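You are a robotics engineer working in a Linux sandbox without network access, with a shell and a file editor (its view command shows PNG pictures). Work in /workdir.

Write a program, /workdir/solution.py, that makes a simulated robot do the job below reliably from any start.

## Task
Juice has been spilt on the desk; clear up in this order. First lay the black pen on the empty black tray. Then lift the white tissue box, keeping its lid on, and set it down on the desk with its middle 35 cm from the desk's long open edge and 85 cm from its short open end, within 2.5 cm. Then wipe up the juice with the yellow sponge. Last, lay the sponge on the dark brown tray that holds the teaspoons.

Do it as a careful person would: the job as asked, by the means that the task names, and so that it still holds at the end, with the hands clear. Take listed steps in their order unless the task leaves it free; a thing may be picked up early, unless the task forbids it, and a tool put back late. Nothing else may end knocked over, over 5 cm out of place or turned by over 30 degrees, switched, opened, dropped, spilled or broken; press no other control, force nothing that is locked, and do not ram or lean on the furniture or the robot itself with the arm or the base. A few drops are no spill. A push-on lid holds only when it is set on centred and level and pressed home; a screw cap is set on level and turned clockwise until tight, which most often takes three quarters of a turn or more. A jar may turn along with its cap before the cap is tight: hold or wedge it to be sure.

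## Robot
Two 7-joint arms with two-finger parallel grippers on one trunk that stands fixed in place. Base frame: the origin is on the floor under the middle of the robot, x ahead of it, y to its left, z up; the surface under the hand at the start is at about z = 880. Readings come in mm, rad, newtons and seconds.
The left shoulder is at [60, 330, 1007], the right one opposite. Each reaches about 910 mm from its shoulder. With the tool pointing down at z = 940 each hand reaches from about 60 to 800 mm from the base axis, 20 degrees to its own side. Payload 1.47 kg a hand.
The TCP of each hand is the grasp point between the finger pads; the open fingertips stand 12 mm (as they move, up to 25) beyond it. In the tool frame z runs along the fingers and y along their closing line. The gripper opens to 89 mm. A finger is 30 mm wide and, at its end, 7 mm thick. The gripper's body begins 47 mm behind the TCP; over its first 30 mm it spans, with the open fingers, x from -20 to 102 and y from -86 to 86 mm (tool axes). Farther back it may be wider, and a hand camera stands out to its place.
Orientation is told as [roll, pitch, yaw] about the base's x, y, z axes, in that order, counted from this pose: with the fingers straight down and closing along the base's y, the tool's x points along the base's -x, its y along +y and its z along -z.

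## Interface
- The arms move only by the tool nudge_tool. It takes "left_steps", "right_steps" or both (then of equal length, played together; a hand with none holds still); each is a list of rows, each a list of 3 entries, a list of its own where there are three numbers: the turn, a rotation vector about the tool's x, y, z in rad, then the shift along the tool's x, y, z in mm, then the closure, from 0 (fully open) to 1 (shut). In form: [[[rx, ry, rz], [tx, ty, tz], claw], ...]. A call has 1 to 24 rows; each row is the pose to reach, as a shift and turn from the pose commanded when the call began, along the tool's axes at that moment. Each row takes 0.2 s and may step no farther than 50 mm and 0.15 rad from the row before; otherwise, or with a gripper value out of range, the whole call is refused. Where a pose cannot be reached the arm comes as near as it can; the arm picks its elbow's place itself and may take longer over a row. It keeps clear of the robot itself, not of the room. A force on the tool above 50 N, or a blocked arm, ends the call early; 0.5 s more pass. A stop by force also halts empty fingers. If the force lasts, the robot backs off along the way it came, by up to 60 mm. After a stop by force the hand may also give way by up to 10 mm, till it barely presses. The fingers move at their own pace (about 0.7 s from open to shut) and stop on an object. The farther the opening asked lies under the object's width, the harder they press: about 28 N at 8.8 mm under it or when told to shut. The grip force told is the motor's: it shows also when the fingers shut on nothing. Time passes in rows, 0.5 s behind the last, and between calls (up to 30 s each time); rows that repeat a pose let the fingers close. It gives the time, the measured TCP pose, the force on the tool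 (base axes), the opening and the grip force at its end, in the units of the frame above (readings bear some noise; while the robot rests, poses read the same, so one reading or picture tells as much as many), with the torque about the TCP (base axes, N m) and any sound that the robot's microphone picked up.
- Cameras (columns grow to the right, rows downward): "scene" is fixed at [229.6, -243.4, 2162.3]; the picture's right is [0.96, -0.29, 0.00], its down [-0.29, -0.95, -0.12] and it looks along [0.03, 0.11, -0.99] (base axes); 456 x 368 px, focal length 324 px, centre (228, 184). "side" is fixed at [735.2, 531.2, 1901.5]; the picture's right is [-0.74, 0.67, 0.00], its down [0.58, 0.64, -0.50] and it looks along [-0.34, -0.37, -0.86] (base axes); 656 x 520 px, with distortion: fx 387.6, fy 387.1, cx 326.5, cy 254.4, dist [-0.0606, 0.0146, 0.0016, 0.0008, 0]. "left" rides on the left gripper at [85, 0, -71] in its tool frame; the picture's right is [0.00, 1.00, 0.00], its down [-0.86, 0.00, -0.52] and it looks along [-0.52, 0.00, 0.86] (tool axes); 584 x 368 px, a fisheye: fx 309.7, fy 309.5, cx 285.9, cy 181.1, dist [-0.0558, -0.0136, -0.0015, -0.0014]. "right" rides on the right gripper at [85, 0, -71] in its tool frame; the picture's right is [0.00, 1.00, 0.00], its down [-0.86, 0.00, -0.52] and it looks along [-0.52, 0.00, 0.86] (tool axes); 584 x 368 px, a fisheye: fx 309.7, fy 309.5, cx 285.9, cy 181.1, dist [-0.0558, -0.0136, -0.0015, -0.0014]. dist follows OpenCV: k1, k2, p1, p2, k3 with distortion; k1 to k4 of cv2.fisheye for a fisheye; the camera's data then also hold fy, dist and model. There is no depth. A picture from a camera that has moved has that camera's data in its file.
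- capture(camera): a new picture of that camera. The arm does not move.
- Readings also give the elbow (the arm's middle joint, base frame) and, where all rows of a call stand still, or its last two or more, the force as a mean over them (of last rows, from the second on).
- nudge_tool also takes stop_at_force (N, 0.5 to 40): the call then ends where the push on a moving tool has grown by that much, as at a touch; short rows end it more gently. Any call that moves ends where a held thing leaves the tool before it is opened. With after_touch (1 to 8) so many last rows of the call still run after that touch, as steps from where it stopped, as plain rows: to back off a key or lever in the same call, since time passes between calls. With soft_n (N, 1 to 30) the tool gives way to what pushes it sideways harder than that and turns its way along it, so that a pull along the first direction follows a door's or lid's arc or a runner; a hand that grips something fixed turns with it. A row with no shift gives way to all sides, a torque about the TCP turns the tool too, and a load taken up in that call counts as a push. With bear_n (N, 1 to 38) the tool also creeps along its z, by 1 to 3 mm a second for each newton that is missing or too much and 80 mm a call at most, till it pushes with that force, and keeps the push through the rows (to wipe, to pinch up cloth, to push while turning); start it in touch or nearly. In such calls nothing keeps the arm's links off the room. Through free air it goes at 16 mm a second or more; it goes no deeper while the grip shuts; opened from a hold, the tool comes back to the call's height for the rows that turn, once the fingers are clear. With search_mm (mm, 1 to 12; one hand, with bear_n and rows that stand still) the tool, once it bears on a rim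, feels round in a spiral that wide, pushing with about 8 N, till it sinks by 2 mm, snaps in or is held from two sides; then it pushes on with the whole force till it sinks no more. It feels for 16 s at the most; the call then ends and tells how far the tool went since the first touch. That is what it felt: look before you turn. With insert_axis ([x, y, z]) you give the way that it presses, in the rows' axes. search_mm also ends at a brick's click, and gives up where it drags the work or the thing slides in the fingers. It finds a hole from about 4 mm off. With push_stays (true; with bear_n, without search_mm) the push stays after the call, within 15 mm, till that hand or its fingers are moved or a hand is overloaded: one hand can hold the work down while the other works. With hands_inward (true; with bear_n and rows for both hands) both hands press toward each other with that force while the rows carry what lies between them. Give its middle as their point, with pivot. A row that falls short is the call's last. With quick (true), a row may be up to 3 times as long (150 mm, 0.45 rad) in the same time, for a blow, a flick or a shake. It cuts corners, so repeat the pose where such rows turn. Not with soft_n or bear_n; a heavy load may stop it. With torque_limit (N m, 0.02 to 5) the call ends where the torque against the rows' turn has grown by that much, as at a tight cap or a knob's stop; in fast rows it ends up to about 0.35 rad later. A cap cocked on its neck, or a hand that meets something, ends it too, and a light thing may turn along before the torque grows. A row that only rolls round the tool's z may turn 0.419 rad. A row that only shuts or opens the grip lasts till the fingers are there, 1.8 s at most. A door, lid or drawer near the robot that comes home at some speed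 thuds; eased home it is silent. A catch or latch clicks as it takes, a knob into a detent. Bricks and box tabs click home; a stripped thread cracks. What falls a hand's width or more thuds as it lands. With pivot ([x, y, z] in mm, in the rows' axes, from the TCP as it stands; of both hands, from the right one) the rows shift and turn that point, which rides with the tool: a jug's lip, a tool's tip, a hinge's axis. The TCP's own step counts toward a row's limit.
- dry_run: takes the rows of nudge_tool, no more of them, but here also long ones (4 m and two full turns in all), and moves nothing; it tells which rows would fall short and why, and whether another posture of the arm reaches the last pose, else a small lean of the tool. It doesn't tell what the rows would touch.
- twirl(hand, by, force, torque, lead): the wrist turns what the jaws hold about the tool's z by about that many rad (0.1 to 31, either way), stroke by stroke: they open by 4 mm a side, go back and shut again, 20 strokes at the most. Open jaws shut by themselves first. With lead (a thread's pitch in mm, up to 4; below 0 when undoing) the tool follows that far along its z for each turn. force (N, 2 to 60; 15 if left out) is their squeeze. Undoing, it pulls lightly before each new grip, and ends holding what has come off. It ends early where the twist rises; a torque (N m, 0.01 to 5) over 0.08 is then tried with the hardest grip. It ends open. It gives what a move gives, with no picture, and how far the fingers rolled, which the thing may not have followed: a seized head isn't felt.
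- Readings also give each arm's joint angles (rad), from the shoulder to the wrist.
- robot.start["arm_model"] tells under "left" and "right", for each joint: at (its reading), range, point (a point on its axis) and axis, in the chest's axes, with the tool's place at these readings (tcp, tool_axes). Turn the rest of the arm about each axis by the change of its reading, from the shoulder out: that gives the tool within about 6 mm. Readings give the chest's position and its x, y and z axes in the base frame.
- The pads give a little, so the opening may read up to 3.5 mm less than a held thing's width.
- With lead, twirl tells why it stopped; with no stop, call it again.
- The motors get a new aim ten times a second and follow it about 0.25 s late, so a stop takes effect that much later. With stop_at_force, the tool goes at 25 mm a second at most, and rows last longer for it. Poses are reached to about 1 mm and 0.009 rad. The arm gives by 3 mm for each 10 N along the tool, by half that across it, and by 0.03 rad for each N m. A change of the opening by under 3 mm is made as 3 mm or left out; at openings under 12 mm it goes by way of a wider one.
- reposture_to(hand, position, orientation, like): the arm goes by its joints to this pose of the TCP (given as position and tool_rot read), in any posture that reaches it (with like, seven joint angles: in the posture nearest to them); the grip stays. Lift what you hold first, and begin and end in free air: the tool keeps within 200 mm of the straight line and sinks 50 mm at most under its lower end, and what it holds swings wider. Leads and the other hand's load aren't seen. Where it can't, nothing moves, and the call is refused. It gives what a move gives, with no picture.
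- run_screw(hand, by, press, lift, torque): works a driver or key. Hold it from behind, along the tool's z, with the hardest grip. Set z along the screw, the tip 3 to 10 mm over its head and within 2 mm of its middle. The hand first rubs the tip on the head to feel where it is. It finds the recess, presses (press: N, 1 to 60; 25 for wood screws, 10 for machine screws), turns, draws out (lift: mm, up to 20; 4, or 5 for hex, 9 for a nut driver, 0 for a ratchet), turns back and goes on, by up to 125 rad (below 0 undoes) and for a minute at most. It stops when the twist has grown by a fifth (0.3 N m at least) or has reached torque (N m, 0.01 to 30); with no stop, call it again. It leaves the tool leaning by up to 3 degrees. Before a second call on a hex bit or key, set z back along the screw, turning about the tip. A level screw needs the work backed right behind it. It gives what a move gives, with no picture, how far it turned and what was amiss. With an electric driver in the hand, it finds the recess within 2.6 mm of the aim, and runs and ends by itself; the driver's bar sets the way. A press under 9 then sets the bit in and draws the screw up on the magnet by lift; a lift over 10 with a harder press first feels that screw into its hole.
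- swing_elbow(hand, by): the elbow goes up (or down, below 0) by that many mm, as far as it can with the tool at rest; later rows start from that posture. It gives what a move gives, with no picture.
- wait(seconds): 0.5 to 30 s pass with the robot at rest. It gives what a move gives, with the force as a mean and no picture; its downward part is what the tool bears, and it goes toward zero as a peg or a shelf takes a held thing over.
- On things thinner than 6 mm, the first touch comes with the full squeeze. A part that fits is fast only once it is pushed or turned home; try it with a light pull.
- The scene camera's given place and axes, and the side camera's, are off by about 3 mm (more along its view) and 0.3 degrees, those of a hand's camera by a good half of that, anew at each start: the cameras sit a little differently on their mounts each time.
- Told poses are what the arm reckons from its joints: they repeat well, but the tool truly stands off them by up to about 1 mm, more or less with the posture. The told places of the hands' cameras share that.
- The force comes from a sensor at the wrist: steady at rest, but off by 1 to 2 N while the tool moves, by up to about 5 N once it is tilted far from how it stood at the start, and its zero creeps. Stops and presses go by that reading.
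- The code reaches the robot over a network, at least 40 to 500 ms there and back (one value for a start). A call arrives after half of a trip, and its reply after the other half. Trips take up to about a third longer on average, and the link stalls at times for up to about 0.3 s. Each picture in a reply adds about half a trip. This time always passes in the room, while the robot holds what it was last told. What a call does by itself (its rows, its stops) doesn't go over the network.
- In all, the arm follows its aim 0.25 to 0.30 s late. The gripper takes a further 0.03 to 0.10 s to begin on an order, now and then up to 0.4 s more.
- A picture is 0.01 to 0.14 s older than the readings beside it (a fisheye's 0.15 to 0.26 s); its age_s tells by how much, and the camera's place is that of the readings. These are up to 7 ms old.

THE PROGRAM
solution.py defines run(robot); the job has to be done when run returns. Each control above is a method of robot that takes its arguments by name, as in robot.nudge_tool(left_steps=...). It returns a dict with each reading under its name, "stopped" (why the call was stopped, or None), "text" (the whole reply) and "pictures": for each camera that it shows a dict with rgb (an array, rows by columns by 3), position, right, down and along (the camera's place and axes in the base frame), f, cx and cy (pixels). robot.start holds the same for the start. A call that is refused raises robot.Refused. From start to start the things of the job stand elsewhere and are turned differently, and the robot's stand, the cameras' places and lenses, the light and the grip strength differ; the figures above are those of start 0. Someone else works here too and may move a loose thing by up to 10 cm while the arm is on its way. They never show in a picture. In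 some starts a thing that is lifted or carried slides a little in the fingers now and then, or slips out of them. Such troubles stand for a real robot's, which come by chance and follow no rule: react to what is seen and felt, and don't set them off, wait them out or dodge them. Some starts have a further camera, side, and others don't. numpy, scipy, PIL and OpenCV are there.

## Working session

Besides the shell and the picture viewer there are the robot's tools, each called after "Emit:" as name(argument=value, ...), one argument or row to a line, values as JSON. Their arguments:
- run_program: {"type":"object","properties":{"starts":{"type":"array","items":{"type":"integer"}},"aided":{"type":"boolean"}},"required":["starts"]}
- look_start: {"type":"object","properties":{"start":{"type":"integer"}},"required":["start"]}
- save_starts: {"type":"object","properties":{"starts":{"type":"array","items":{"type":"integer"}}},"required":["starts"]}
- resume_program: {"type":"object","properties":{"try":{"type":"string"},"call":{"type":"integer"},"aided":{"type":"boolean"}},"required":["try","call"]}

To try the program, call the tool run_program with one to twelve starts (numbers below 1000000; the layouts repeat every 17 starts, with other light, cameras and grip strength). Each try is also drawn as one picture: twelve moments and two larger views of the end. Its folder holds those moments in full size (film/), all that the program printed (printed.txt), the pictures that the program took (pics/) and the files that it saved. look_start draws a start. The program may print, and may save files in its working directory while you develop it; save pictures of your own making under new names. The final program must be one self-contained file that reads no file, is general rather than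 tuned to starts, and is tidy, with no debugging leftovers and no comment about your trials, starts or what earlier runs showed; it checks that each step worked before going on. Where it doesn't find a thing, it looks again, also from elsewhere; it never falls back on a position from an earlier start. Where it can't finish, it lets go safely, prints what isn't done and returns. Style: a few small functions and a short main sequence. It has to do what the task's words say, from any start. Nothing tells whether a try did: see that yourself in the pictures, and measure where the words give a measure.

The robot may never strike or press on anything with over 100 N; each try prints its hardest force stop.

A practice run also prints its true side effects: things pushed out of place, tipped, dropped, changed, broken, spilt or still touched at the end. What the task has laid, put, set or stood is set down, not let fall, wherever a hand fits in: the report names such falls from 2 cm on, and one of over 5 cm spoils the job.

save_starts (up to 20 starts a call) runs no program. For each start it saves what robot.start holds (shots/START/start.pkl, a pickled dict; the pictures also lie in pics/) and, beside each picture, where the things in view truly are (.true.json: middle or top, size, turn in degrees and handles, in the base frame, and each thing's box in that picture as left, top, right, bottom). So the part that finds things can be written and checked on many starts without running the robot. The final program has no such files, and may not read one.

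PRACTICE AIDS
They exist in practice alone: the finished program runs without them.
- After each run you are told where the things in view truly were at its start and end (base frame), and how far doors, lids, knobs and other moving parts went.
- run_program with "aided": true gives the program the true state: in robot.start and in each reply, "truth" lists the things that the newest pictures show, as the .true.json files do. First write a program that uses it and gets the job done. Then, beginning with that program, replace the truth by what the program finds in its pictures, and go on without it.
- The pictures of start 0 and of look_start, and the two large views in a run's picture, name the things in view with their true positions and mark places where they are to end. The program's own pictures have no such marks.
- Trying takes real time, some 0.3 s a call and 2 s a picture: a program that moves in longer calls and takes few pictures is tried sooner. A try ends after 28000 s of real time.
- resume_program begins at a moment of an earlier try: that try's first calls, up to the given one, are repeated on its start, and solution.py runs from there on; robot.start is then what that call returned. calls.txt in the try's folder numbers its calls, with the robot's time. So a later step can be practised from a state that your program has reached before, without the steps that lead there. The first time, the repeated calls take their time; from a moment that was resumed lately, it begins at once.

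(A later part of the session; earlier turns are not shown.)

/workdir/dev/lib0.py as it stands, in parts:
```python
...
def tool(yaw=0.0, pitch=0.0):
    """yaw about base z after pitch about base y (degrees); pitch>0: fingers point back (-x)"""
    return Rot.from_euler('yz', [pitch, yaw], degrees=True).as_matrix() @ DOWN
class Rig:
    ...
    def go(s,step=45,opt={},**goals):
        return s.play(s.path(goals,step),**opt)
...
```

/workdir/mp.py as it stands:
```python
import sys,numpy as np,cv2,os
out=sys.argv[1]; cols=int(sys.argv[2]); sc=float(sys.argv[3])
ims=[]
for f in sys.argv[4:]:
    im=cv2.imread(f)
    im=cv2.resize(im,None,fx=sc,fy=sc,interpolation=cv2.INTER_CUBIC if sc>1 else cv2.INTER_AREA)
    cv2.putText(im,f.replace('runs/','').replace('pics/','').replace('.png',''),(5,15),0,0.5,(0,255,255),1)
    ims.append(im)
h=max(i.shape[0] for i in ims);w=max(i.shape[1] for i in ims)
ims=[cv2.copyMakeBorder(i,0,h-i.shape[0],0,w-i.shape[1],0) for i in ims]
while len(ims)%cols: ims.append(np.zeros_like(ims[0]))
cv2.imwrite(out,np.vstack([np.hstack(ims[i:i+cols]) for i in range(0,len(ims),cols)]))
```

Emit:
run_program(
  starts=[0],
  aided=true,
)

```text
start 0: the program ran to its end; ended at 74 s after 60 calls; force stops 0; side effects: sponge is still touched; picture: runs/006_start0/film.png
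truly, at the start (base frame, mm): pen middle [199.0, -202.0, 885.0], turned 94.0 degrees; black tray top [368.0, -488.0, 884.0], turned 171.0 degrees; tissue box middle [360.0, 0.0, 907.0], turned 180.0 degrees; desk top top [541.0, -78.0, 880.0], turned 180.0 degrees; sponge middle [350.0, 300.0, 895.0]; brown tray top [665.0, 240.0, 884.0], turned 180.0 degrees; tissue box lid middle [360.0, 0.0, 935.0], turned 180.0 degrees; tissue middle [360.0, 0.0, 930.0], its own corners [[455.0, 46.0, 930.0], [265.0, 46.0, 930.0], [265.0, -46.0, 930.0], [455.0, -46.0, 930.0]], 100% lying open; serving tray middle [368.0, -488.0, 889.0], turned 171.0 degrees; teaspoon middle [653.0, 240.0, 891.0], turned -90.0 degrees; coaster middle [710.0, 15.0, 883.0], turned -165.0 degrees
truly, at the end (base frame, mm): pen middle [199.0, -202.0, 885.0], turned 94.0 degrees; black tray top [368.0, -488.0, 884.0], turned 171.0 degrees; tissue box middle [361.0, -18.0, 907.0], turned 180.0 degrees; desk top top [541.0, -78.0, 880.0], turned 180.0 degrees; sponge middle [350.0, 265.0, 1005.0]; brown tray top [665.0, 240.0, 884.0], turned 180.0 degrees; tissue box lid middle [361.0, -18.0, 935.0], turned 180.0 degrees; tissue middle [361.0, -19.0, 930.0], its own corners [[456.0, 26.0, 930.0], [266.0, 27.0, 930.0], [265.0, -65.0, 930.0], [455.0, -66.0, 930.0]], 100% lying open; kettle switch middle [534.0, 512.0, 918.0], turned to 0.0 degrees (shut 0.0, open 14.0); teaspoon middle [653.0, 240.0, 891.0], turned -90.0 degrees; tea tray middle [665.0, 240.0, 889.0], turned 180.0 degrees; serving tray middle [368.0, -488.0, 889.0], turned 171.0 degrees; teaspoon middle [685.0, 240.0, 891.0], turned -90.0 degrees; kettle middle [630.0, 536.0, 994.0], turned -90.0 degrees; tea stick middle [751.0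, 305.0, 950.0], turned 180.0 degrees; kettle lid middle [631.0, 564.0, 1095.0], turned to -0.0 degrees (shut 0.0, open 82.0)
truly, parts that move: kettle switch turns from 0 (shut) to 14 (open) degrees: 0 at the start, 0 to 0 on the way, 0 at the end; kettle lid turns from 0 (shut) to 82 (open) degrees: -0 at the start, -0 to -0 on the way, -0 at the end
0.55 15.2 stopped in row 5 (right hand): the force on the tool changed [400.8, -199.9, 904.3] [-0.3, -0.3, 0.4] 39.9 0.0
tip 0.75 19.3 stopped in row 4 (right hand): the force on the tool changed [400.4, -199.7, 905.2] [-0.1, -0.3, 0.2] 22.0 0.1
tip 0.9 23.4 stopped in row 5 (right hand): the force on the tool changed [399.7, -199.3, 905.1] [-0.2, -0.2, 0.2] 8.0 0.0
     sponge ([350.0, 300.0, 895.0], [[371.0, 250.0, 897.0], [387.0, 340.0, 897.0], [329.0, 350.0, 897.0], [313.0, 260.0, 897.0]], 910.0) []
down 32.9 None [349.8, 300.7, 905.6] [0.1, -0.2, -0.1] 88.9 0.0
grip 0.33 34.1 None [349.9, 300.6, 906.0] [0.4, -0.3, 0.8] 60.5 1.4
grip 0.38 35.2 None [350.0, 300.5, 906.4] [0.0, 0.0, 1.6] 55.6 3.6
grip 0.43 36.4 None [350.2, 300.5, 906.3] [-0.1, 0.1, 2.6] 52.8 5.2
grip 0.48 37.4 None [350.5, 300.5, 906.5] [-0.1, 0.0, 3.0] 47.9 6.5
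grip 0.53 38.4 None [351.0, 300.3, 907.0] [-0.3, -0.1, 3.2] 44.1 8.1
     sponge ([350.0, 300.0, 895.0], [[372.0, 251.0, 897.0], [387.0, 338.0, 897.0], [328.0, 349.0, 897.0], [313.0, 261.0, 897.0]], 910.0) []
lifted 39.8 None [349.2, 300.3, 938.5] [0.3, 0.0, -0.2] 43.8 6.7
     sponge ([348.0, 299.0, 924.0], [[370.0, 251.0, 925.0], [385.0, 338.0, 925.0], [327.0, 348.0, 925.0], [311.0, 261.0, 926.0]], 939.0) []
     sponge ([350.0, 263.0, 1005.0], [[371.0, 214.0, 1006.0], [387.0, 302.0, 1006.0], [328.0, 312.0, 1007.0], [313.0, 225.0, 1007.0]], 1021.0) []
touch 44.9 stopped in row 8 (left hand): the force on the tool changed  [350.6, 265.0, 909.1] [-0.2, -0.2, 0.5] 43.8 7.4
bear 46.6 None [351.0, 264.7, 906.6] [-0.3, 0.3, 3.9] 44.1 8.0
stroke 50.2 None [350.7, 86.1, 905.2] [-0.1, 3.7, 4.8] 44.1 7.7
     sponge ([350.0, 88.0, 895.0], [[372.0, 41.0, 906.0], [387.0, 126.0, 897.0], [328.0, 136.0, 897.0], [313.0, 49.0, 896.0]], 911.0) []
     sponge ([349.0, 265.0, 1005.0], [[371.0, 216.0, 1006.0], [386.0, 303.0, 1007.0], [328.0, 314.0, 1007.0], [312.0, 227.0, 1008.0]], 1021.0) []
stroke 59.2 None [311.9, 86.0, 904.8] [-0.5, 2.9, 4.7] 44.1 8.1
     sponge ([350.0, 265.0, 1006.0], [[372.0, 216.0, 1006.0], [387.0, 303.0, 1008.0], [329.0, 313.0, 1008.0], [313.0, 226.0, 1008.0]], 1022.0) []
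stroke 68.0 None [390.3, 85.7, 905.0] [0.0, 2.9, 4.4] 44.1 8.2
     sponge ([350.0, 265.0, 1005.0], [[372.0, 216.0, 1006.0], [387.0, 303.0, 1007.0], [328.0, 313.0, 1007.0], [313.0, 226.0, 1007.0]], 1021.0) []
     sponge ([350.0, 265.0, 1005.0], [[372.0, 216.0, 1006.0], [387.0, 303.0, 1007.0], [328.0, 313.0, 1008.0], [313.0, 226.0, 1007.0]], 1021.0) []
```

```bash
cd /workdir; head -3 runs/006_start0/printed.txt | cut -c1-200; python3 mp.py /tmp/a.png 3 0.8 $(ls runs/006_start0/pics/*.png | grep -v 000_ | head -9)
```

```text
tip 0 6.3 stopped in row 10 (right hand): the force on the tool change [400.7, -199.3, 892.5] [-0.2, -0.3, 0.5] 88.9 0.0
tip 0.3 10.9 stopped in row 6 (right hand): the force on the tool changed [400.8, -200.0, 900.7] [0.3, 0.1, 0.4] 61.9 0.0
tip 0.55 15.2 stopped in row 5 (right hand): the force on the tool changed [400.8, -199.9, 904.3] [-0.3, -0.3, 0.4] 39.9 0.0
```

View /tmp/a.png

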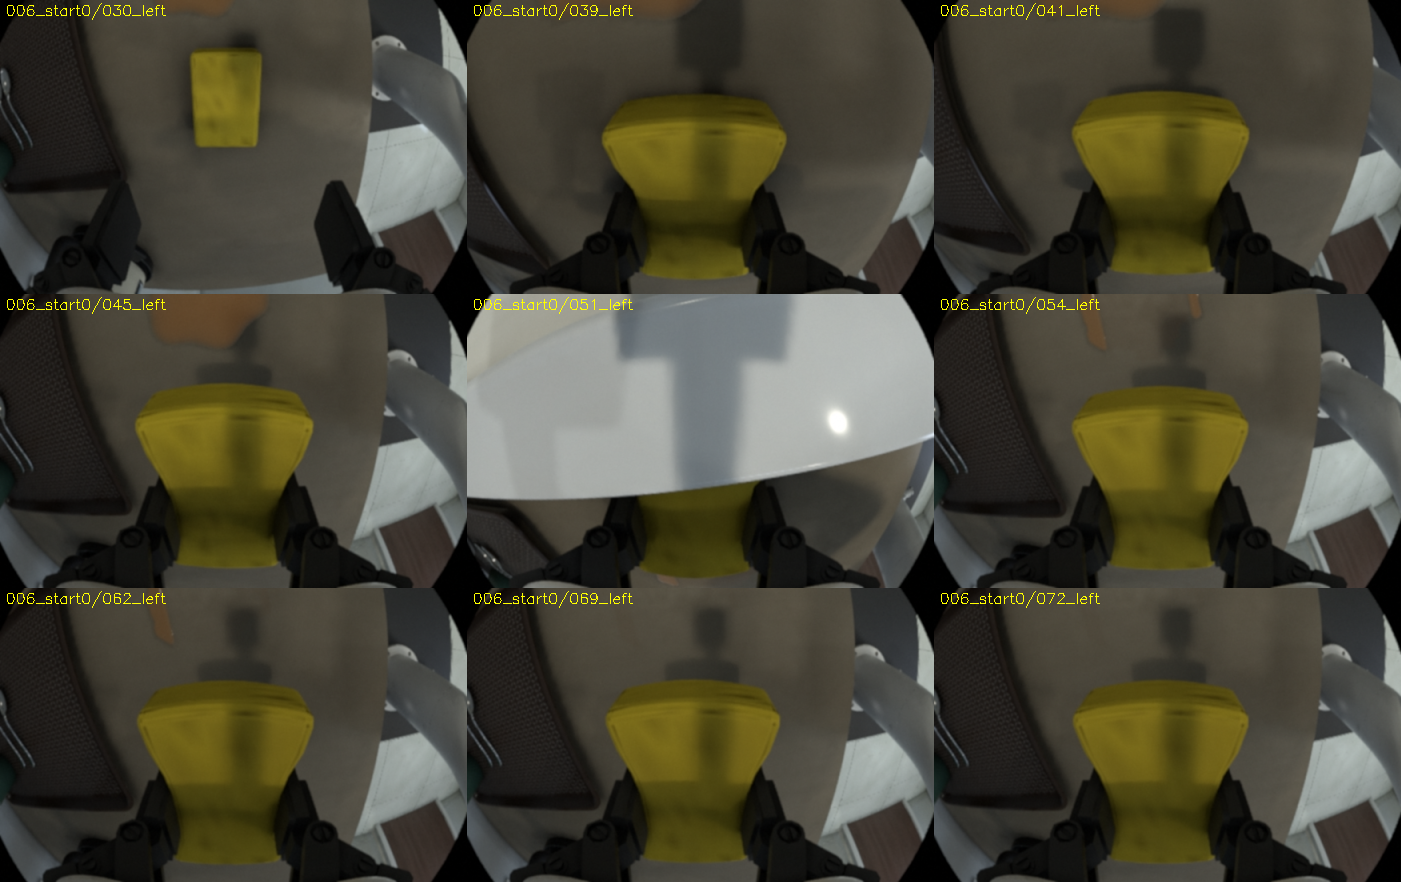

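```bash
cd /workdir; python3 -c "
import cv2,numpy as np
o=[]
for n in ('045','054','062','069','072'):
    im=cv2.imread(f'runs/006_start0/pics/{n}_left.png').astype(np.float32)[0:110,160:400]
    s=cv2.GaussianBlur(im,(0,0),1.5)
    c=(s[...,2]-s[...,1])/s.sum(2)
    print(n,np.percentile(c,[5,50,95,99.5]).round(3))
    o.append(np.vstack([np.clip(im*2,0,255),np.dstack([np.clip((c-0.01)*4000,0,255)]*3)]))
cv2.imwrite('/tmp/a.png',cv2.resize(np.hstack(o),None,fx=1.4,fy=1.4))
"; ls runs/006_start0/film | head -20
```

```text
045 [0.01  0.025 0.124 0.13 ]
054 [0.01  0.025 0.08  0.102]
062 [0.011 0.025 0.064 0.105]
069 [0.01  0.024 0.029 0.033]
072 [0.009 0.023 0.027 0.03 ]
00_0s.png
01_6s.png
02_12s.png
03_23s.png
04_30s.png
05_36s.png
06_42s.png
07_50s.png
08_55s.png
09_68s.png
10_74s.png
11_74s.png[ WARN:0@0.058] global loadsave.cpp:1063 imwrite_ Unsupported depth image for selected encoder is fallbacked to CV_8U.
```

View /tmp/a.png

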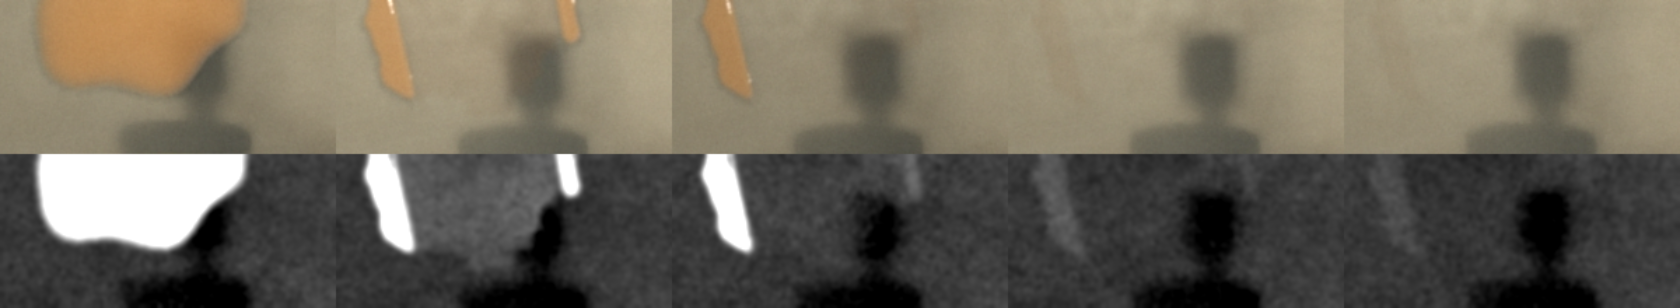

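```bash
cd /workdir; cat > dev/e5.py <<'E'
def run(robot):
    g=Rig(robot); log=[]
    def snap(tag,cam):
        r=robot.capture(camera=cam); log.append(dict(tag=tag,cam=cam,pic=r['pictures'][cam],truth=r['truth'],now={k:v for k,v in g.now.items() if k not in('pictures','truth','text')}))
    def brief(tag):
        r=g.now; print(tag,r['stopped'],r['left_elbow'],r['right_elbow'],r['left_joint angles'][6],r['right_joint angles'][6])
    g.go(left=((370,340,1250),tool(25,15)),right=((370,-300,1250),tool(-15,15))); brief('A')
    snap('A','left'); snap('A','right')
    g.go(left=((400,400,1230),tool(90,15)),right=((400,-420,1230),tool(-90,15))); brief('B')
    snap('B','left'); snap('B','right'); snap('B','scene')
    pickle.dump(log,open('log.pkl','wb'))
E
cat dev/lib0.py dev/e5.py > solution.py
```

```text
(no output)
```

Emit:
run_program(
  starts=[0,1,2,3,4,5,6,7,8],
  aided=true,
)

```text
start 0: the program ran to its end; ended at 6 s after 7 calls; force stops 0; side effects: none; picture: runs/007_start0/film.png
truly, at the start (base frame, mm): pen middle [199.0, -202.0, 885.0], turned 94.0 degrees; black tray top [368.0, -488.0, 884.0], turned 171.0 degrees; tissue box middle [360.0, 0.0, 907.0], turned 180.0 degrees; desk top top [541.0, -78.0, 880.0], turned 180.0 degrees; sponge middle [350.0, 300.0, 895.0]; brown tray top [665.0, 240.0, 884.0], turned 180.0 degrees; tissue box lid middle [360.0, 0.0, 935.0], turned 180.0 degrees; tissue middle [360.0, 0.0, 930.0], its own corners [[455.0, 46.0, 930.0], [265.0, 46.0, 930.0], [265.0, -46.0, 930.0], [455.0, -46.0, 930.0]], 100% lying open; serving tray middle [368.0, -488.0, 889.0], turned 171.0 degrees; teaspoon middle [653.0, 240.0, 891.0], turned -90.0 degrees; coaster middle [710.0, 15.0, 883.0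], turned -165.0 degrees
truly, at the end (base frame, mm): pen middle [199.0, -202.0, 885.0], turned 94.0 degrees; black tray top [368.0, -488.0, 884.0], turned 171.0 degrees; tissue box middle [360.0, 0.0, 907.0], turned 180.0 degrees; desk top top [541.0, -78.0, 880.0], turned 180.0 degrees; sponge middle [350.0, 300.0, 895.0]; brown tray top [665.0, 240.0, 884.0], turned 180.0 degrees; kettle lid middle [631.0, 564.0, 1095.0], turned to -0.0 degrees (shut 0.0, open 82.0); serving tray middle [368.0, -488.0, 889.0], turned 171.0 degrees; kettle switch middle [534.0, 512.0, 918.0], turned to 0.0 degrees (shut 0.0, open 14.0); lid middle [750.0, -420.0, 1090.0], turned 180.0 degrees; kettle middle [630.0, 536.0, 994.0], turned -90.0 degrees; water bottle middle [750.0, -420.0, 986.0], turned 180.0 degrees; kettle base middle [630.0, 568.0, 891.0], turned -90.0 degrees
truly, parts that move: kettle lid turns from 0 (shut) to 82 (open) degrees: -0 at the start, -0 to -0 on the way, -0 at the end; kettle switch turns from 0 (shut) to 14 (open) degrees: 0 at the start, 0 to 0 on the way, 0 at the end
A None [68.1, 369.0, 1302.2] [75.8, -369.0, 1302.0] -2.62 -2.655
B None [29.2, 380.8, 1299.1] [30.1, -396.1, 1295.9] -1.679 -1.679

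start 1: the program ran to its end; ended at 6 s after 7 calls; force stops 0; side effects: none; picture: runs/007_start1/film.png
truly, at the start (base frame, mm): pen middle [351.0, -161.0, 885.0], turned 83.0 degrees; black tray top [466.0, -502.0, 884.0], turned 27.0 degrees; tissue box middle [410.0, 0.0, 907.0], turned 180.0 degrees; desk top top [591.0, -78.0, 880.0], turned 180.0 degrees; sponge middle [400.0, 300.0, 895.0]; brown tray top [715.0, 240.0, 884.0], turned 180.0 degrees; tissue box lid middle [410.0, 0.0, 935.0], turned 180.0 degrees; tissue middle [410.0, 0.0, 930.0], its own corners [[505.0, 46.0, 930.0], [315.0, 46.0, 930.0], [315.0, -46.0, 930.0], [505.0, -46.0, 930.0]], 100% lying open; teaspoon middle [703.0, 240.0, 891.0], turned -90.0 degrees
truly, at the end (base frame, mm): pen middle [351.0, -161.0, 885.0], turned 83.0 degrees; black tray top [466.0, -502.0, 884.0], turned 27.0 degrees; tissue box middle [410.0, 0.0, 907.0], turned 180.0 degrees; desk top top [591.0, -78.0, 880.0], turned 180.0 degrees; sponge middle [400.0, 300.0, 895.0]; brown tray top [715.0, 240.0, 884.0], turned 180.0 degrees; kettle lid middle [681.0, 564.0, 1095.0], turned to -0.0 degrees (shut 0.0, open 82.0); serving tray middle [466.0, -502.0, 889.0], turned 27.0 degrees; kettle switch middle [584.0, 512.0, 918.0], turned to 0.0 degrees (shut 0.0, open 14.0); kettle middle [680.0, 536.0, 994.0], turned -90.0 degrees; lid middle [800.0, -420.0, 1090.0], turned 180.0 degrees
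truly, parts that move: kettle lid turns from 0 (shut) to 82 (open) degrees: -0 at the start, -0 to -0 on the way, -0 at the end; kettle switch turns from 0 (shut) to 14 (open) degrees: 0 at the start, 0 to 0 on the way, 0 at the end
A None [64.9, 364.0, 1303.1] [74.9, -364.2, 1302.0] -2.635 -2.672
B None [31.2, 374.1, 1300.0] [31.0, -389.1, 1296.9] -1.709 -1.709

start 2: the program ran to its end; ended at 5 s after 7 calls; force stops 0; side effects: none; picture: runs/007_start2/film.png
truly, at the start (base frame, mm): pen middle [284.0, -106.0, 885.0], turned -87.0 degrees; black tray top [352.0, -527.0, 884.0], turned 45.0 degrees; tissue box middle [360.0, 50.0, 907.0], turned 180.0 degrees; desk top top [541.0, -28.0, 880.0], turned 180.0 degrees; sponge middle [350.0, 350.0, 895.0]; brown tray top [665.0, 290.0, 884.0], turned 180.0 degrees; tissue box lid middle [360.0, 50.0, 935.0], turned 180.0 degrees; tissue middle [360.0, 50.0, 930.0], its own corners [[455.0, 96.0, 930.0], [265.0, 96.0, 930.0], [265.0, 4.0, 930.0], [455.0, 4.0, 930.0]], 100% lying open; teaspoon middle [653.0, 290.0, 891.0], turned -90.0 degrees; tea tray middle [665.0, 290.0, 889.0], turned 180.0 degrees; teaspoon middle [685.0, 290.0, 891.0], turned -90.0 degrees
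truly, at the end (base frame, mm): pen middle [284.0, -106.0, 885.0], turned -87.0 degrees; black tray top [352.0, -527.0, 884.0], turned 45.0 degrees; tissue box middle [360.0, 50.0, 907.0], turned 180.0 degrees; desk top top [541.0, -28.0, 880.0], turned 180.0 degrees; sponge middle [350.0, 350.0, 895.0]; brown tray top [665.0, 290.0, 884.0], turned 180.0 degrees; kettle lid middle [631.0, 614.0, 1095.0], turned to -0.0 degrees (shut 0.0, open 82.0); serving tray middle [352.0, -527.0, 889.0], turned 45.0 degrees; kettle switch middle [534.0, 562.0, 918.0], turned to 0.0 degrees (shut 0.0, open 14.0); lid middle [750.0, -370.0, 1090.0], turned 180.0 degrees; kettle middle [630.0, 586.0, 994.0], turned -90.0 degrees; water bottle middle [750.0, -370.0, 986.0], turned 180.0 degrees; teaspoon middle [653.0, 290.0, 891.0], turned -90.0 degrees; tea tray middle [665.0, 290.0, 889.0], turned 180.0 degrees
truly, parts that move: kettle lid turns from 0 (shut) to 82 (open) degrees: -0 at the start, -0 to -0 on the way, -0 at the end; kettle switch turns from 0 (shut) to 14 (open) degrees: 0 at the start, 0 to 0 on the way, 0 at the end
A None [67.0, 364.0, 1303.0] [77.0, -375.0, 1301.0] -2.639 -2.627
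B None [29.0, 375.3, 1300.0] [30.1, -402.0, 1293.9] -1.698 -1.658

start 3: the program ran to its end; ended at 6 s after 7 calls; force stops 0; side effects: none; picture: runs/007_start3/film.png
truly, at the start (base frame, mm): pen middle [249.0, -174.0, 885.0], turned 74.0 degrees; black tray top [421.0, -539.0, 884.0], turned 7.0 degrees; tissue box middle [360.0, 0.0, 907.0], turned 180.0 degrees; desk top top [541.0, -78.0, 880.0], turned 180.0 degrees; sponge middle [350.0, 300.0, 895.0]; brown tray top [665.0, 240.0, 884.0], turned 180.0 degrees; tissue box lid middle [360.0, 0.0, 935.0], turned 180.0 degrees; tissue middle [360.0, 0.0, 930.0], its own corners [[455.0, 46.0, 930.0], [265.0, 46.0, 930.0], [265.0, -46.0, 930.0], [455.0, -46.0, 930.0]], 100% lying open; teaspoon middle [653.0, 240.0, 891.0], turned -90.0 degrees
truly, at the end (base frame, mm): pen middle [249.0, -174.0, 885.0], turned 74.0 degrees; black tray top [421.0, -539.0, 884.0], turned 7.0 degrees; tissue box middle [360.0, 0.0, 907.0], turned 180.0 degrees; desk top top [541.0, -78.0, 880.0], turned 180.0 degrees; sponge middle [350.0, 300.0, 895.0]; brown tray top [665.0, 240.0, 884.0], turned 180.0 degrees; kettle lid middle [631.0, 564.0, 1095.0], turned to -0.0 degrees (shut 0.0, open 82.0); kettle switch middle [534.0, 512.0, 918.0], turned to 0.0 degrees (shut 0.0, open 14.0); serving tray middle [421.0, -539.0, 889.0], turned 7.0 degrees; lid middle [750.0, -420.0, 1090.0], turned 180.0 degrees; kettle middle [630.0, 536.0, 994.0], turned -90.0 degrees; water bottle middle [750.0, -420.0, 986.0], turned 180.0 degrees; kettle base middle [630.0, 568.0, 891.0], turned -90.0 degrees
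truly, parts that move: kettle lid turns from 0 (shut) to 82 (open) degrees: -0 at the start, -0 to -0 on the way, -0 at the end; kettle switch turns from 0 (shut) to 14 (open) degrees: 0 at the start, 0 to 0 on the way, 0 at the end
A None [67.1, 378.0, 1301.0] [75.1, -371.0, 1302.1] -2.576 -2.648
B None [27.0, 390.9, 1297.0] [31.9, -394.9, 1296.0] -1.649 -1.686

start 4: the program ran to its end; ended at 8 s after 7 calls; force stops 0; side effects: none; picture: runs/007_start4/film.png
truly, at the start (base frame, mm): pen middle [295.0, -227.0, 885.0], turned 165.0 degrees; black tray top [313.0, -567.0, 884.0], turned -174.0 degrees; tissue box middle [360.0, 0.0, 907.0], turned 180.0 degrees; desk top top [541.0, -78.0, 880.0], turned 180.0 degrees; sponge middle [350.0, 300.0, 895.0]; brown tray top [665.0, 240.0, 884.0], turned 180.0 degrees; tissue box lid middle [360.0, 0.0, 935.0], turned 180.0 degrees; tissue middle [360.0, 0.0, 930.0], its own corners [[455.0, 46.0, 930.0], [265.0, 46.0, 930.0], [265.0, -46.0, 930.0], [455.0, -46.0, 930.0]], 100% lying open; teaspoon middle [653.0, 240.0, 891.0], turned -90.0 degrees; tea tray middle [665.0, 240.0, 889.0], turned 180.0 degrees; teaspoon middle [685.0, 240.0, 891.0], turned -90.0 degrees
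truly, at the end (base frame, mm): pen middle [295.0, -227.0, 885.0], turned 165.0 degrees; black tray top [313.0, -567.0, 884.0], turned -174.0 degrees; tissue box middle [360.0, 0.0, 907.0], turned 180.0 degrees; desk top top [541.0, -78.0, 880.0], turned 180.0 degrees; sponge middle [350.0, 300.0, 895.0]; brown tray top [665.0, 240.0, 884.0], turned 180.0 degrees; kettle lid middle [631.0, 564.0, 1095.0], turned to -0.0 degrees (shut 0.0, open 82.0); kettle switch middle [534.0, 512.0, 918.0], turned to 0.0 degrees (shut 0.0, open 14.0); lid middle [750.0, -420.0, 1090.0], turned 180.0 degrees; kettle middle [630.0, 536.0, 994.0], turned -90.0 degrees; serving tray middle [313.0, -567.0, 889.0], turned -174.0 degrees; water bottle middle [750.0, -420.0, 986.0], turned 180.0 degrees; kettle base middle [630.0, 568.0, 891.0], turned -90.0 degrees
truly, parts that move: kettle lid turns from 0 (shut) to 82 (open) degrees: -0 at the start, -0 to -0 on the way, -0 at the end; kettle switch turns from 0 (shut) to 14 (open) degrees: 0 at the start, 0 to 0 on the way, 0 at the end
A None [68.0, 376.0, 1301.0] [75.0, -369.2, 1301.8] -2.59 -2.653
B None [29.1, 389.0, 1297.0] [33.1, -393.9, 1296.0] -1.653 -1.691

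start 5: the program ran to its end; ended at 9 s after 7 calls; force stops 0; side effects: none; picture: runs/007_start5/film.png
truly, at the start (base frame, mm): pen middle [269.0, -148.0, 885.0], turned 128.0 degrees; black tray top [443.0, -520.0, 884.0], turned -105.0 degrees; tissue box middle [360.0, 0.0, 907.0], turned 180.0 degrees; desk top top [541.0, -78.0, 880.0], turned 180.0 degrees; sponge middle [350.0, 300.0, 895.0]; brown tray top [665.0, 240.0, 884.0], turned 180.0 degrees; tissue box lid middle [360.0, 0.0, 935.0], turned 180.0 degrees; tissue middle [360.0, 0.0, 930.0], its own corners [[455.0, 46.0, 930.0], [265.0, 46.0, 930.0], [265.0, -46.0, 930.0], [455.0, -46.0, 930.0]], 100% lying open; teaspoon middle [653.0, 240.0, 891.0], turned -90.0 degrees; tea tray middle [665.0, 240.0, 889.0], turned 180.0 degrees; teaspoon middle [685.0, 240.0, 891.0], turned -90.0 degrees; kettle switch middle [534.0, 512.0, 918.0], turned to 0.0 degrees (shut 0.0, open 14.0); coaster middle [710.0, 15.0, 883.0], turned -165.0 degrees
truly, at the end (base frame, mm): pen middle [269.0, -148.0, 885.0], turned 128.0 degrees; black tray top [443.0, -520.0, 884.0], turned -105.0 degrees; tissue box middle [360.0, 0.0, 907.0], turned 180.0 degrees; desk top top [541.0, -78.0, 880.0], turned 180.0 degrees; sponge middle [350.0, 300.0, 895.0]; brown tray top [665.0, 240.0, 884.0], turned 180.0 degrees; kettle lid middle [631.0, 564.0, 1095.0], turned to -0.0 degrees (shut 0.0, open 82.0); kettle switch middle [534.0, 512.0, 918.0], turned to 0.0 degrees (shut 0.0, open 14.0); serving tray middle [443.0, -520.0, 889.0], turned -105.0 degrees; lid middle [750.0, -420.0, 1090.0], turned 180.0 degrees; kettle middle [630.0, 536.0, 994.0], turned -90.0 degrees; water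 bottle middle [750.0, -420.0, 986.0], turned 180.0 degrees; kettle base middle [630.0, 568.0, 891.0], turned -90.0 degrees
truly, parts that move: kettle switch turns from 0 (shut) to 14 (open) degrees: 0 at the start, 0 to 0 on the way, 0 at the end; kettle lid turns from 0 (shut) to 82 (open) degrees: -0 at the start, -0 to -0 on the way, -0 at the end
A None [65.8, 361.0, 1303.0] [79.9, -384.8, 1298.8] -2.646 -2.588
B None [30.0, 372.1, 1300.0] [31.2, -410.9, 1292.0] -1.712 -1.635

start 6: the program ran to its end; ended at 5 s after 7 calls; force stops 0; side effects: none; picture: runs/007_start6/film.png
truly, at the start (base frame, mm): pen middle [290.0, -226.0, 885.0], turned 48.0 degrees; black tray top [482.0, -641.0, 884.0], turned -168.0 degrees; tissue box middle [410.0, -50.0, 907.0], turned 180.0 degrees; desk top top [591.0, -128.0, 880.0], turned 180.0 degrees; sponge middle [400.0, 250.0, 895.0]; brown tray top [715.0, 190.0, 884.0], turned 180.0 degrees; tissue box lid middle [410.0, -50.0, 935.0], turned 180.0 degrees; tissue middle [410.0, -50.0, 930.0], its own corners [[505.0, -4.0, 930.0], [315.0, -4.0, 930.0], [315.0, -96.0, 930.0], [505.0, -96.0, 930.0]], 100% lying open; teaspoon middle [703.0, 190.0, 891.0], turned -90.0 degrees; tea tray middle [715.0, 190.0, 889.0], turned 180.0 degrees
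truly, at the end (base frame, mm): pen middle [290.0, -226.0, 885.0], turned 48.0 degrees; black tray top [482.0, -641.0, 884.0], turned -168.0 degrees; tissue box middle [410.0, -50.0, 907.0], turned 180.0 degrees; desk top top [591.0, -128.0, 880.0], turned 180.0 degrees; sponge middle [400.0, 250.0, 895.0]; brown tray top [715.0, 190.0, 884.0], turned 180.0 degrees; kettle lid middle [681.0, 514.0, 1095.0], turned to -0.0 degrees (shut 0.0, open 82.0); kettle switch middle [584.0, 462.0, 918.0], turned to 0.0 degrees (shut 0.0, open 14.0); kettle middle [680.0, 486.0, 994.0], turned -90.0 degrees; serving tray middle [482.0, -641.0, 889.0], turned -168.0 degrees; lid middle [800.0, -470.0, 1090.0], turned 180.0 degrees
truly, parts that move: kettle lid turns from 0 (shut) to 82 (open) degrees: -0 at the start, -0 to -0 on the way, -0 at the end; kettle switch turns from 0 (shut) to 14 (open) degrees: 0 at the start, 0 to 0 on the way, 0 at the end
A None [67.0, 355.0, 1303.0] [81.9, -384.8, 1298.9] -2.672 -2.583
B None [30.1, 365.1, 1301.1] [27.9, -414.0, 1291.2] -1.733 -1.62

start 7: the program ran to its end; ended at 5 s after 7 calls; force stops 0; side effects: none; picture: runs/007_start7/film.png
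truly, at the start (base frame, mm): pen middle [297.0, -54.0, 885.0], turned -25.0 degrees; black tray top [399.0, -459.0, 884.0], turned 84.0 degrees; tissue box middle [360.0, 100.0, 907.0], turned 180.0 degrees; desk top top [541.0, 22.0, 880.0], turned 180.0 degrees; sponge middle [350.0, 400.0, 895.0]; brown tray top [665.0, 340.0, 884.0], turned 180.0 degrees; tissue box lid middle [360.0, 100.0, 935.0], turned 180.0 degrees; tissue middle [360.0, 100.0, 930.0], its own corners [[455.0, 146.0, 930.0], [265.0, 146.0, 930.0], [265.0, 54.0, 930.0], [455.0, 54.0, 930.0]], 100% lying open; lid middle [750.0, -320.0, 1090.0], turned 180.0 degrees; coaster middle [710.0, 115.0, 883.0], turned -165.0 degrees
truly, at the end (base frame, mm): pen middle [297.0, -54.0, 885.0], turned -25.0 degrees; black tray top [399.0, -459.0, 884.0], turned 84.0 degrees; tissue box middle [360.0, 100.0, 907.0], turned 180.0 degrees; desk top top [541.0, 22.0, 880.0], turned 180.0 degrees; sponge middle [350.0, 400.0, 895.0]; brown tray top [665.0, 340.0, 884.0], turned 180.0 degrees; serving tray middle [399.0, -459.0, 889.0], turned 84.0 degrees; kettle lid middle [631.0, 664.0, 1095.0], turned to -0.0 degrees (shut 0.0, open 82.0); lid middle [750.0, -320.0, 1090.0], turned 180.0 degrees; kettle switch middle [534.0, 612.0, 918.0], turned to 0.0 degrees (shut 0.0, open 14.0); tissue box lid middle [360.0, 100.0, 935.0], turned 180.0 degrees; tissue middle [360.0, 100.0, 930.0], its own corners [[455.0, 146.0, 930.0], [265.0, 146.0, 930.0], [265.0, 54.0, 930.0], [455.0, 54.0, 930.0]], 100% lying open; kettle middle [630.0, 636.0, 994.0], turned -90.0 degrees; teaspoon middle [653.0, 340.0, 891.0], turned -90.0 degrees; tea tray middle [665.0, 340.0, 889.0], turned 180.0 degrees; water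 bottle middle [750.0, -320.0, 986.0], turned 180.0 degrees
truly, parts that move: kettle lid turns from 0 (shut) to 82 (open) degrees: -0 at the start, -0 to -0 on the way, -0 at the end; kettle switch turns from 0 (shut) to 14 (open) degrees: 0 at the start, 0 to 0 on the way, 0 at the end
A None [69.1, 377.1, 1301.0] [71.0, -345.0, 1303.9] -2.59 -2.747
B None [25.9, 391.1, 1296.2] [39.0, -359.1, 1303.1] -1.646 -1.812

start 8: the program ran to its end; ended at 7 s after 7 calls; force stops 0; side effects: none; picture: runs/007_start8/film.png
truly, at the start (base frame, mm): pen middle [253.0, -133.0, 885.0], turned 142.0 degrees; black tray top [299.0, -368.0, 884.0], turned 92.0 degrees; tissue box middle [360.0, 0.0, 907.0], turned 180.0 degrees; desk top top [541.0, -77.0, 880.0], turned -180.0 degrees; sponge middle [350.0, 300.0, 895.0]; brown tray top [665.0, 240.0, 884.0], turned 180.0 degrees; tissue box lid middle [360.0, 0.0, 935.0], turned 180.0 degrees; tissue middle [360.0, 0.0, 930.0], its own corners [[455.0, 46.0, 930.0], [265.0, 46.0, 930.0], [265.0, -46.0, 930.0], [455.0, -46.0, 930.0]], 100% lying open; serving tray middle [299.0, -368.0, 889.0], turned 92.0 degrees; teaspoon middle [653.0, 240.0, 891.0], turned -90.0 degrees; tea tray middle [665.0, 240.0, 889.0], turned 180.0 degrees; teaspoon middle [685.0, 240.0, 891.0], turned -90.0 degrees
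truly, at the end (base frame, mm): pen middle [253.0, -133.0, 885.0], turned 142.0 degrees; black tray top [299.0, -368.0, 884.0], turned 92.0 degrees; tissue box middle [360.0, 0.0, 907.0], turned 180.0 degrees; desk top top [541.0, -77.0, 880.0], turned -180.0 degrees; sponge middle [350.0, 300.0, 895.0]; brown tray top [665.0, 240.0, 884.0], turned 180.0 degrees; kettle lid middle [631.0, 565.0, 1095.0], turned to -0.0 degrees (shut 0.0, open 82.0); kettle switch middle [533.0, 513.0, 918.0], turned to 0.0 degrees (shut 0.0, open 14.0); serving tray middle [299.0, -368.0, 889.0], turned 92.0 degrees; lid middle [750.0, -420.0, 1090.0], turned 180.0 degrees; kettle middle [630.0, 537.0, 994.0], turned -90.0 degrees; water bottle middle [750.0, -420.0, 986.0], turned -180.0 degrees; kettle base middle [630.0, 568.0, 891.0], turned -90.0 degrees
truly, parts that move: kettle lid turns from 0 (shut) to 82 (open) degrees: -0 at the start, -0 to -0 on the way, -0 at the end; kettle switch turns from 0 (shut) to 14 (open) degrees: 0 at the start, 0 to 0 on the way, 0 at the end
A None [68.1, 380.0, 1299.9] [75.0, -367.3, 1302.0] -2.576 -2.66
B None [27.0, 397.1, 1295.1] [33.1, -391.0, 1296.8] -1.621 -1.705
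```

```bash
cd /workdir; ls runs/007_start1; cat > dev/v0.py <<'E'
import numpy as np, cv2, pickle, sys
def project(pic, pts):
    d=pts-pic['position']
    x,y,z=d@pic['right'],d@pic['down'],d@pic['along']
    r=np.hypot(x,y)+1e-9
    k=pic.get('dist')
    if pic.get('model')=='fisheye':
        t=np.arctan2(r,z); s=t*(1+k[0]*t**2+k[1]*t**4+k[2]*t**6+k[3]*t**8)/r; ok=t<1.08
    else:
        s=1/np.maximum(z,1e-6); ok=z>0
    return pic['cx']+pic['f']*x*s, pic['cy']+pic.get('fy',pic['f'])*y*s, ok
def ortho(pic,z,x0,x1,y0,y1,res):
    X,Y=np.meshgrid(np.arange(x0,x1,res),np.arange(y0,y1,res),indexing='ij')
    u,v,ok=project(pic,np.dstack([X,Y,np.full(X.shape,z)]).astype(float))
    im=cv2.remap(pic['rgb'],u.astype(np.float32),v.astype(np.float32),cv2.INTER_LINEAR)
    im[~ok]=0
    return im
if __name__=='__main__':
    rows=[]
    for s in (1,4,5):
        log=pickle.load(open(f'runs/007_start{s}/log.pkl','rb'))
        row=[]
        for e in log[:4]:
            y0=-200 if e['cam']=='left' else -900
            im=ortho(e['pic'],880,50,950,y0,y0+1100,2.5)
            row.append(np.clip(im[...,::-1]*1.5,0,255).astype(np.uint8))
        rows.append(np.hstack([row[1],row[0],row[3],row[2]]))
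    cv2.imwrite('/tmp/a.png',np.vstack(rows))
E
python3 dev/v0.py
```

```text
calls.txt
film
film.png
log.pkl
pics
printed.txt
solution.py
```

View /tmp/a.png

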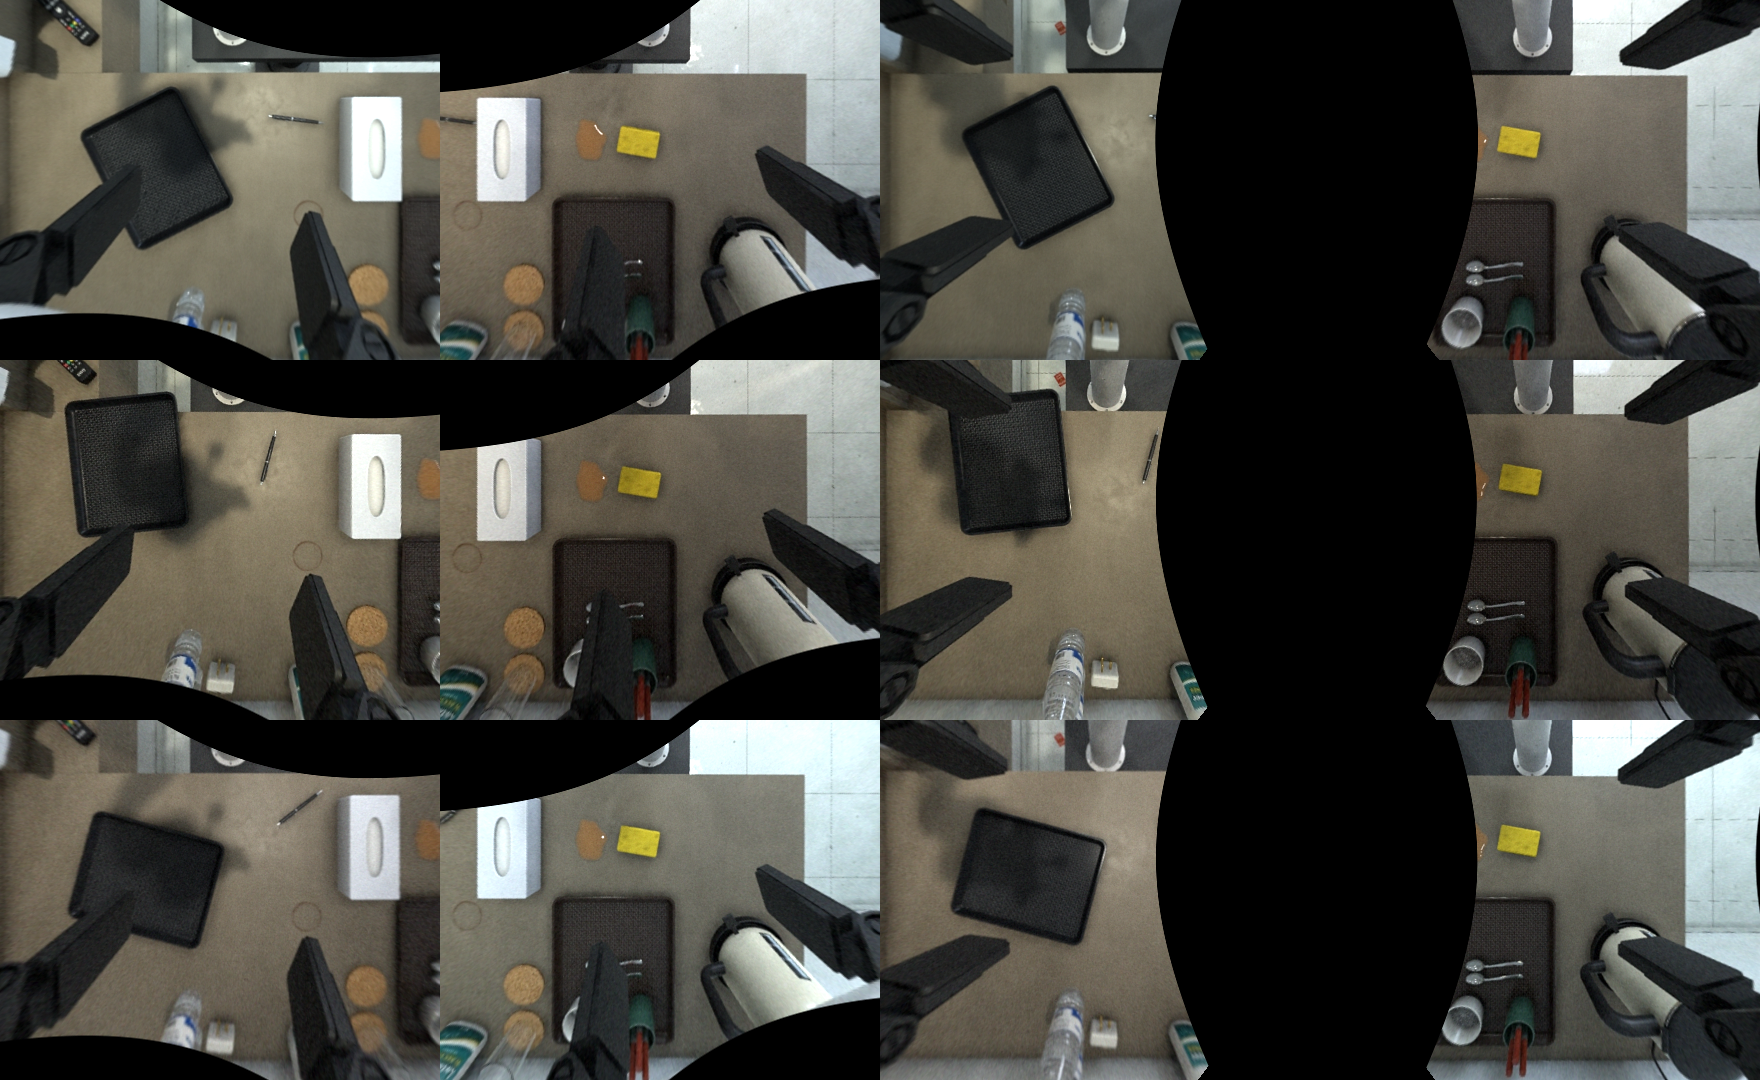

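```bash
cd /workdir; cat > dev/v1.py <<'E'
from v0 import *
import json
def T(s):
    t={}
    for c in ('left','right','scene','side'):
        for x in json.load(open(f'shots/{s}/pics/000_{c}.true.json'))['things']: t[x['name']]=x
    return t
def val(pic,p,r=8):
    im=ortho(pic,p[2],p[0]-r,p[0]+r,p[1]-r,p[1]+r,1.).astype(float).reshape(-1,3)+4
    m=np.log(np.median(im,0)); 
    return '%5.2f %5.2f %5.2f|'%(m.mean(),m[0]-m[1],m[1]-m[2])
print('   desk mid          desk corner       floor front       floor end         plate             juice             coaster           sponge            browntray')
rows=[]
for s in range(9):
    log=pickle.load(open(f'runs/007_start{s}/log.pkl','rb')); t=T(s)
    o=np.array(t['tissue box']['centre'])-(360,0,907)
    pic=log[0]['pic']
    print(s,*[val(pic,o+p) for p in [(250,200,880),(220,680,880),(150,680,880),(220,750,880),(150-o[0],330-o[1],880),(350,175,880),(710,15,886),(350,300,910),(540,150,884)]])
    im=ortho(pic,880,100,800,-150,950,2.5).astype(np.float32)+4
    l=np.log(cv2.GaussianBlur(im,(0,0),1))
    if s in (1,3,5): rows.append(np.hstack([np.clip((l[...,0]-l[...,2])*300+100,0,255),np.clip((l[...,0]-l[...,1])*500+60,0,255),np.clip((l[...,1]-l[...,2])*200+60,0,255)]))
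cv2.imwrite('/tmp/a.png',np.vstack(rows).astype(np.uint8))
E
PYTHONPATH=dev python3 dev/v1.py
```

```text
Traceback (most recent call last):
  File "/workdir/dev/v1.py", line 1, in <module>
    from v0 import *
  File "/workdir/dev/v0.py", line 1, in <module>
    import numpy as np, cv2, pickle, sys
ModuleNotFoundError: No module named 'cv2'
```

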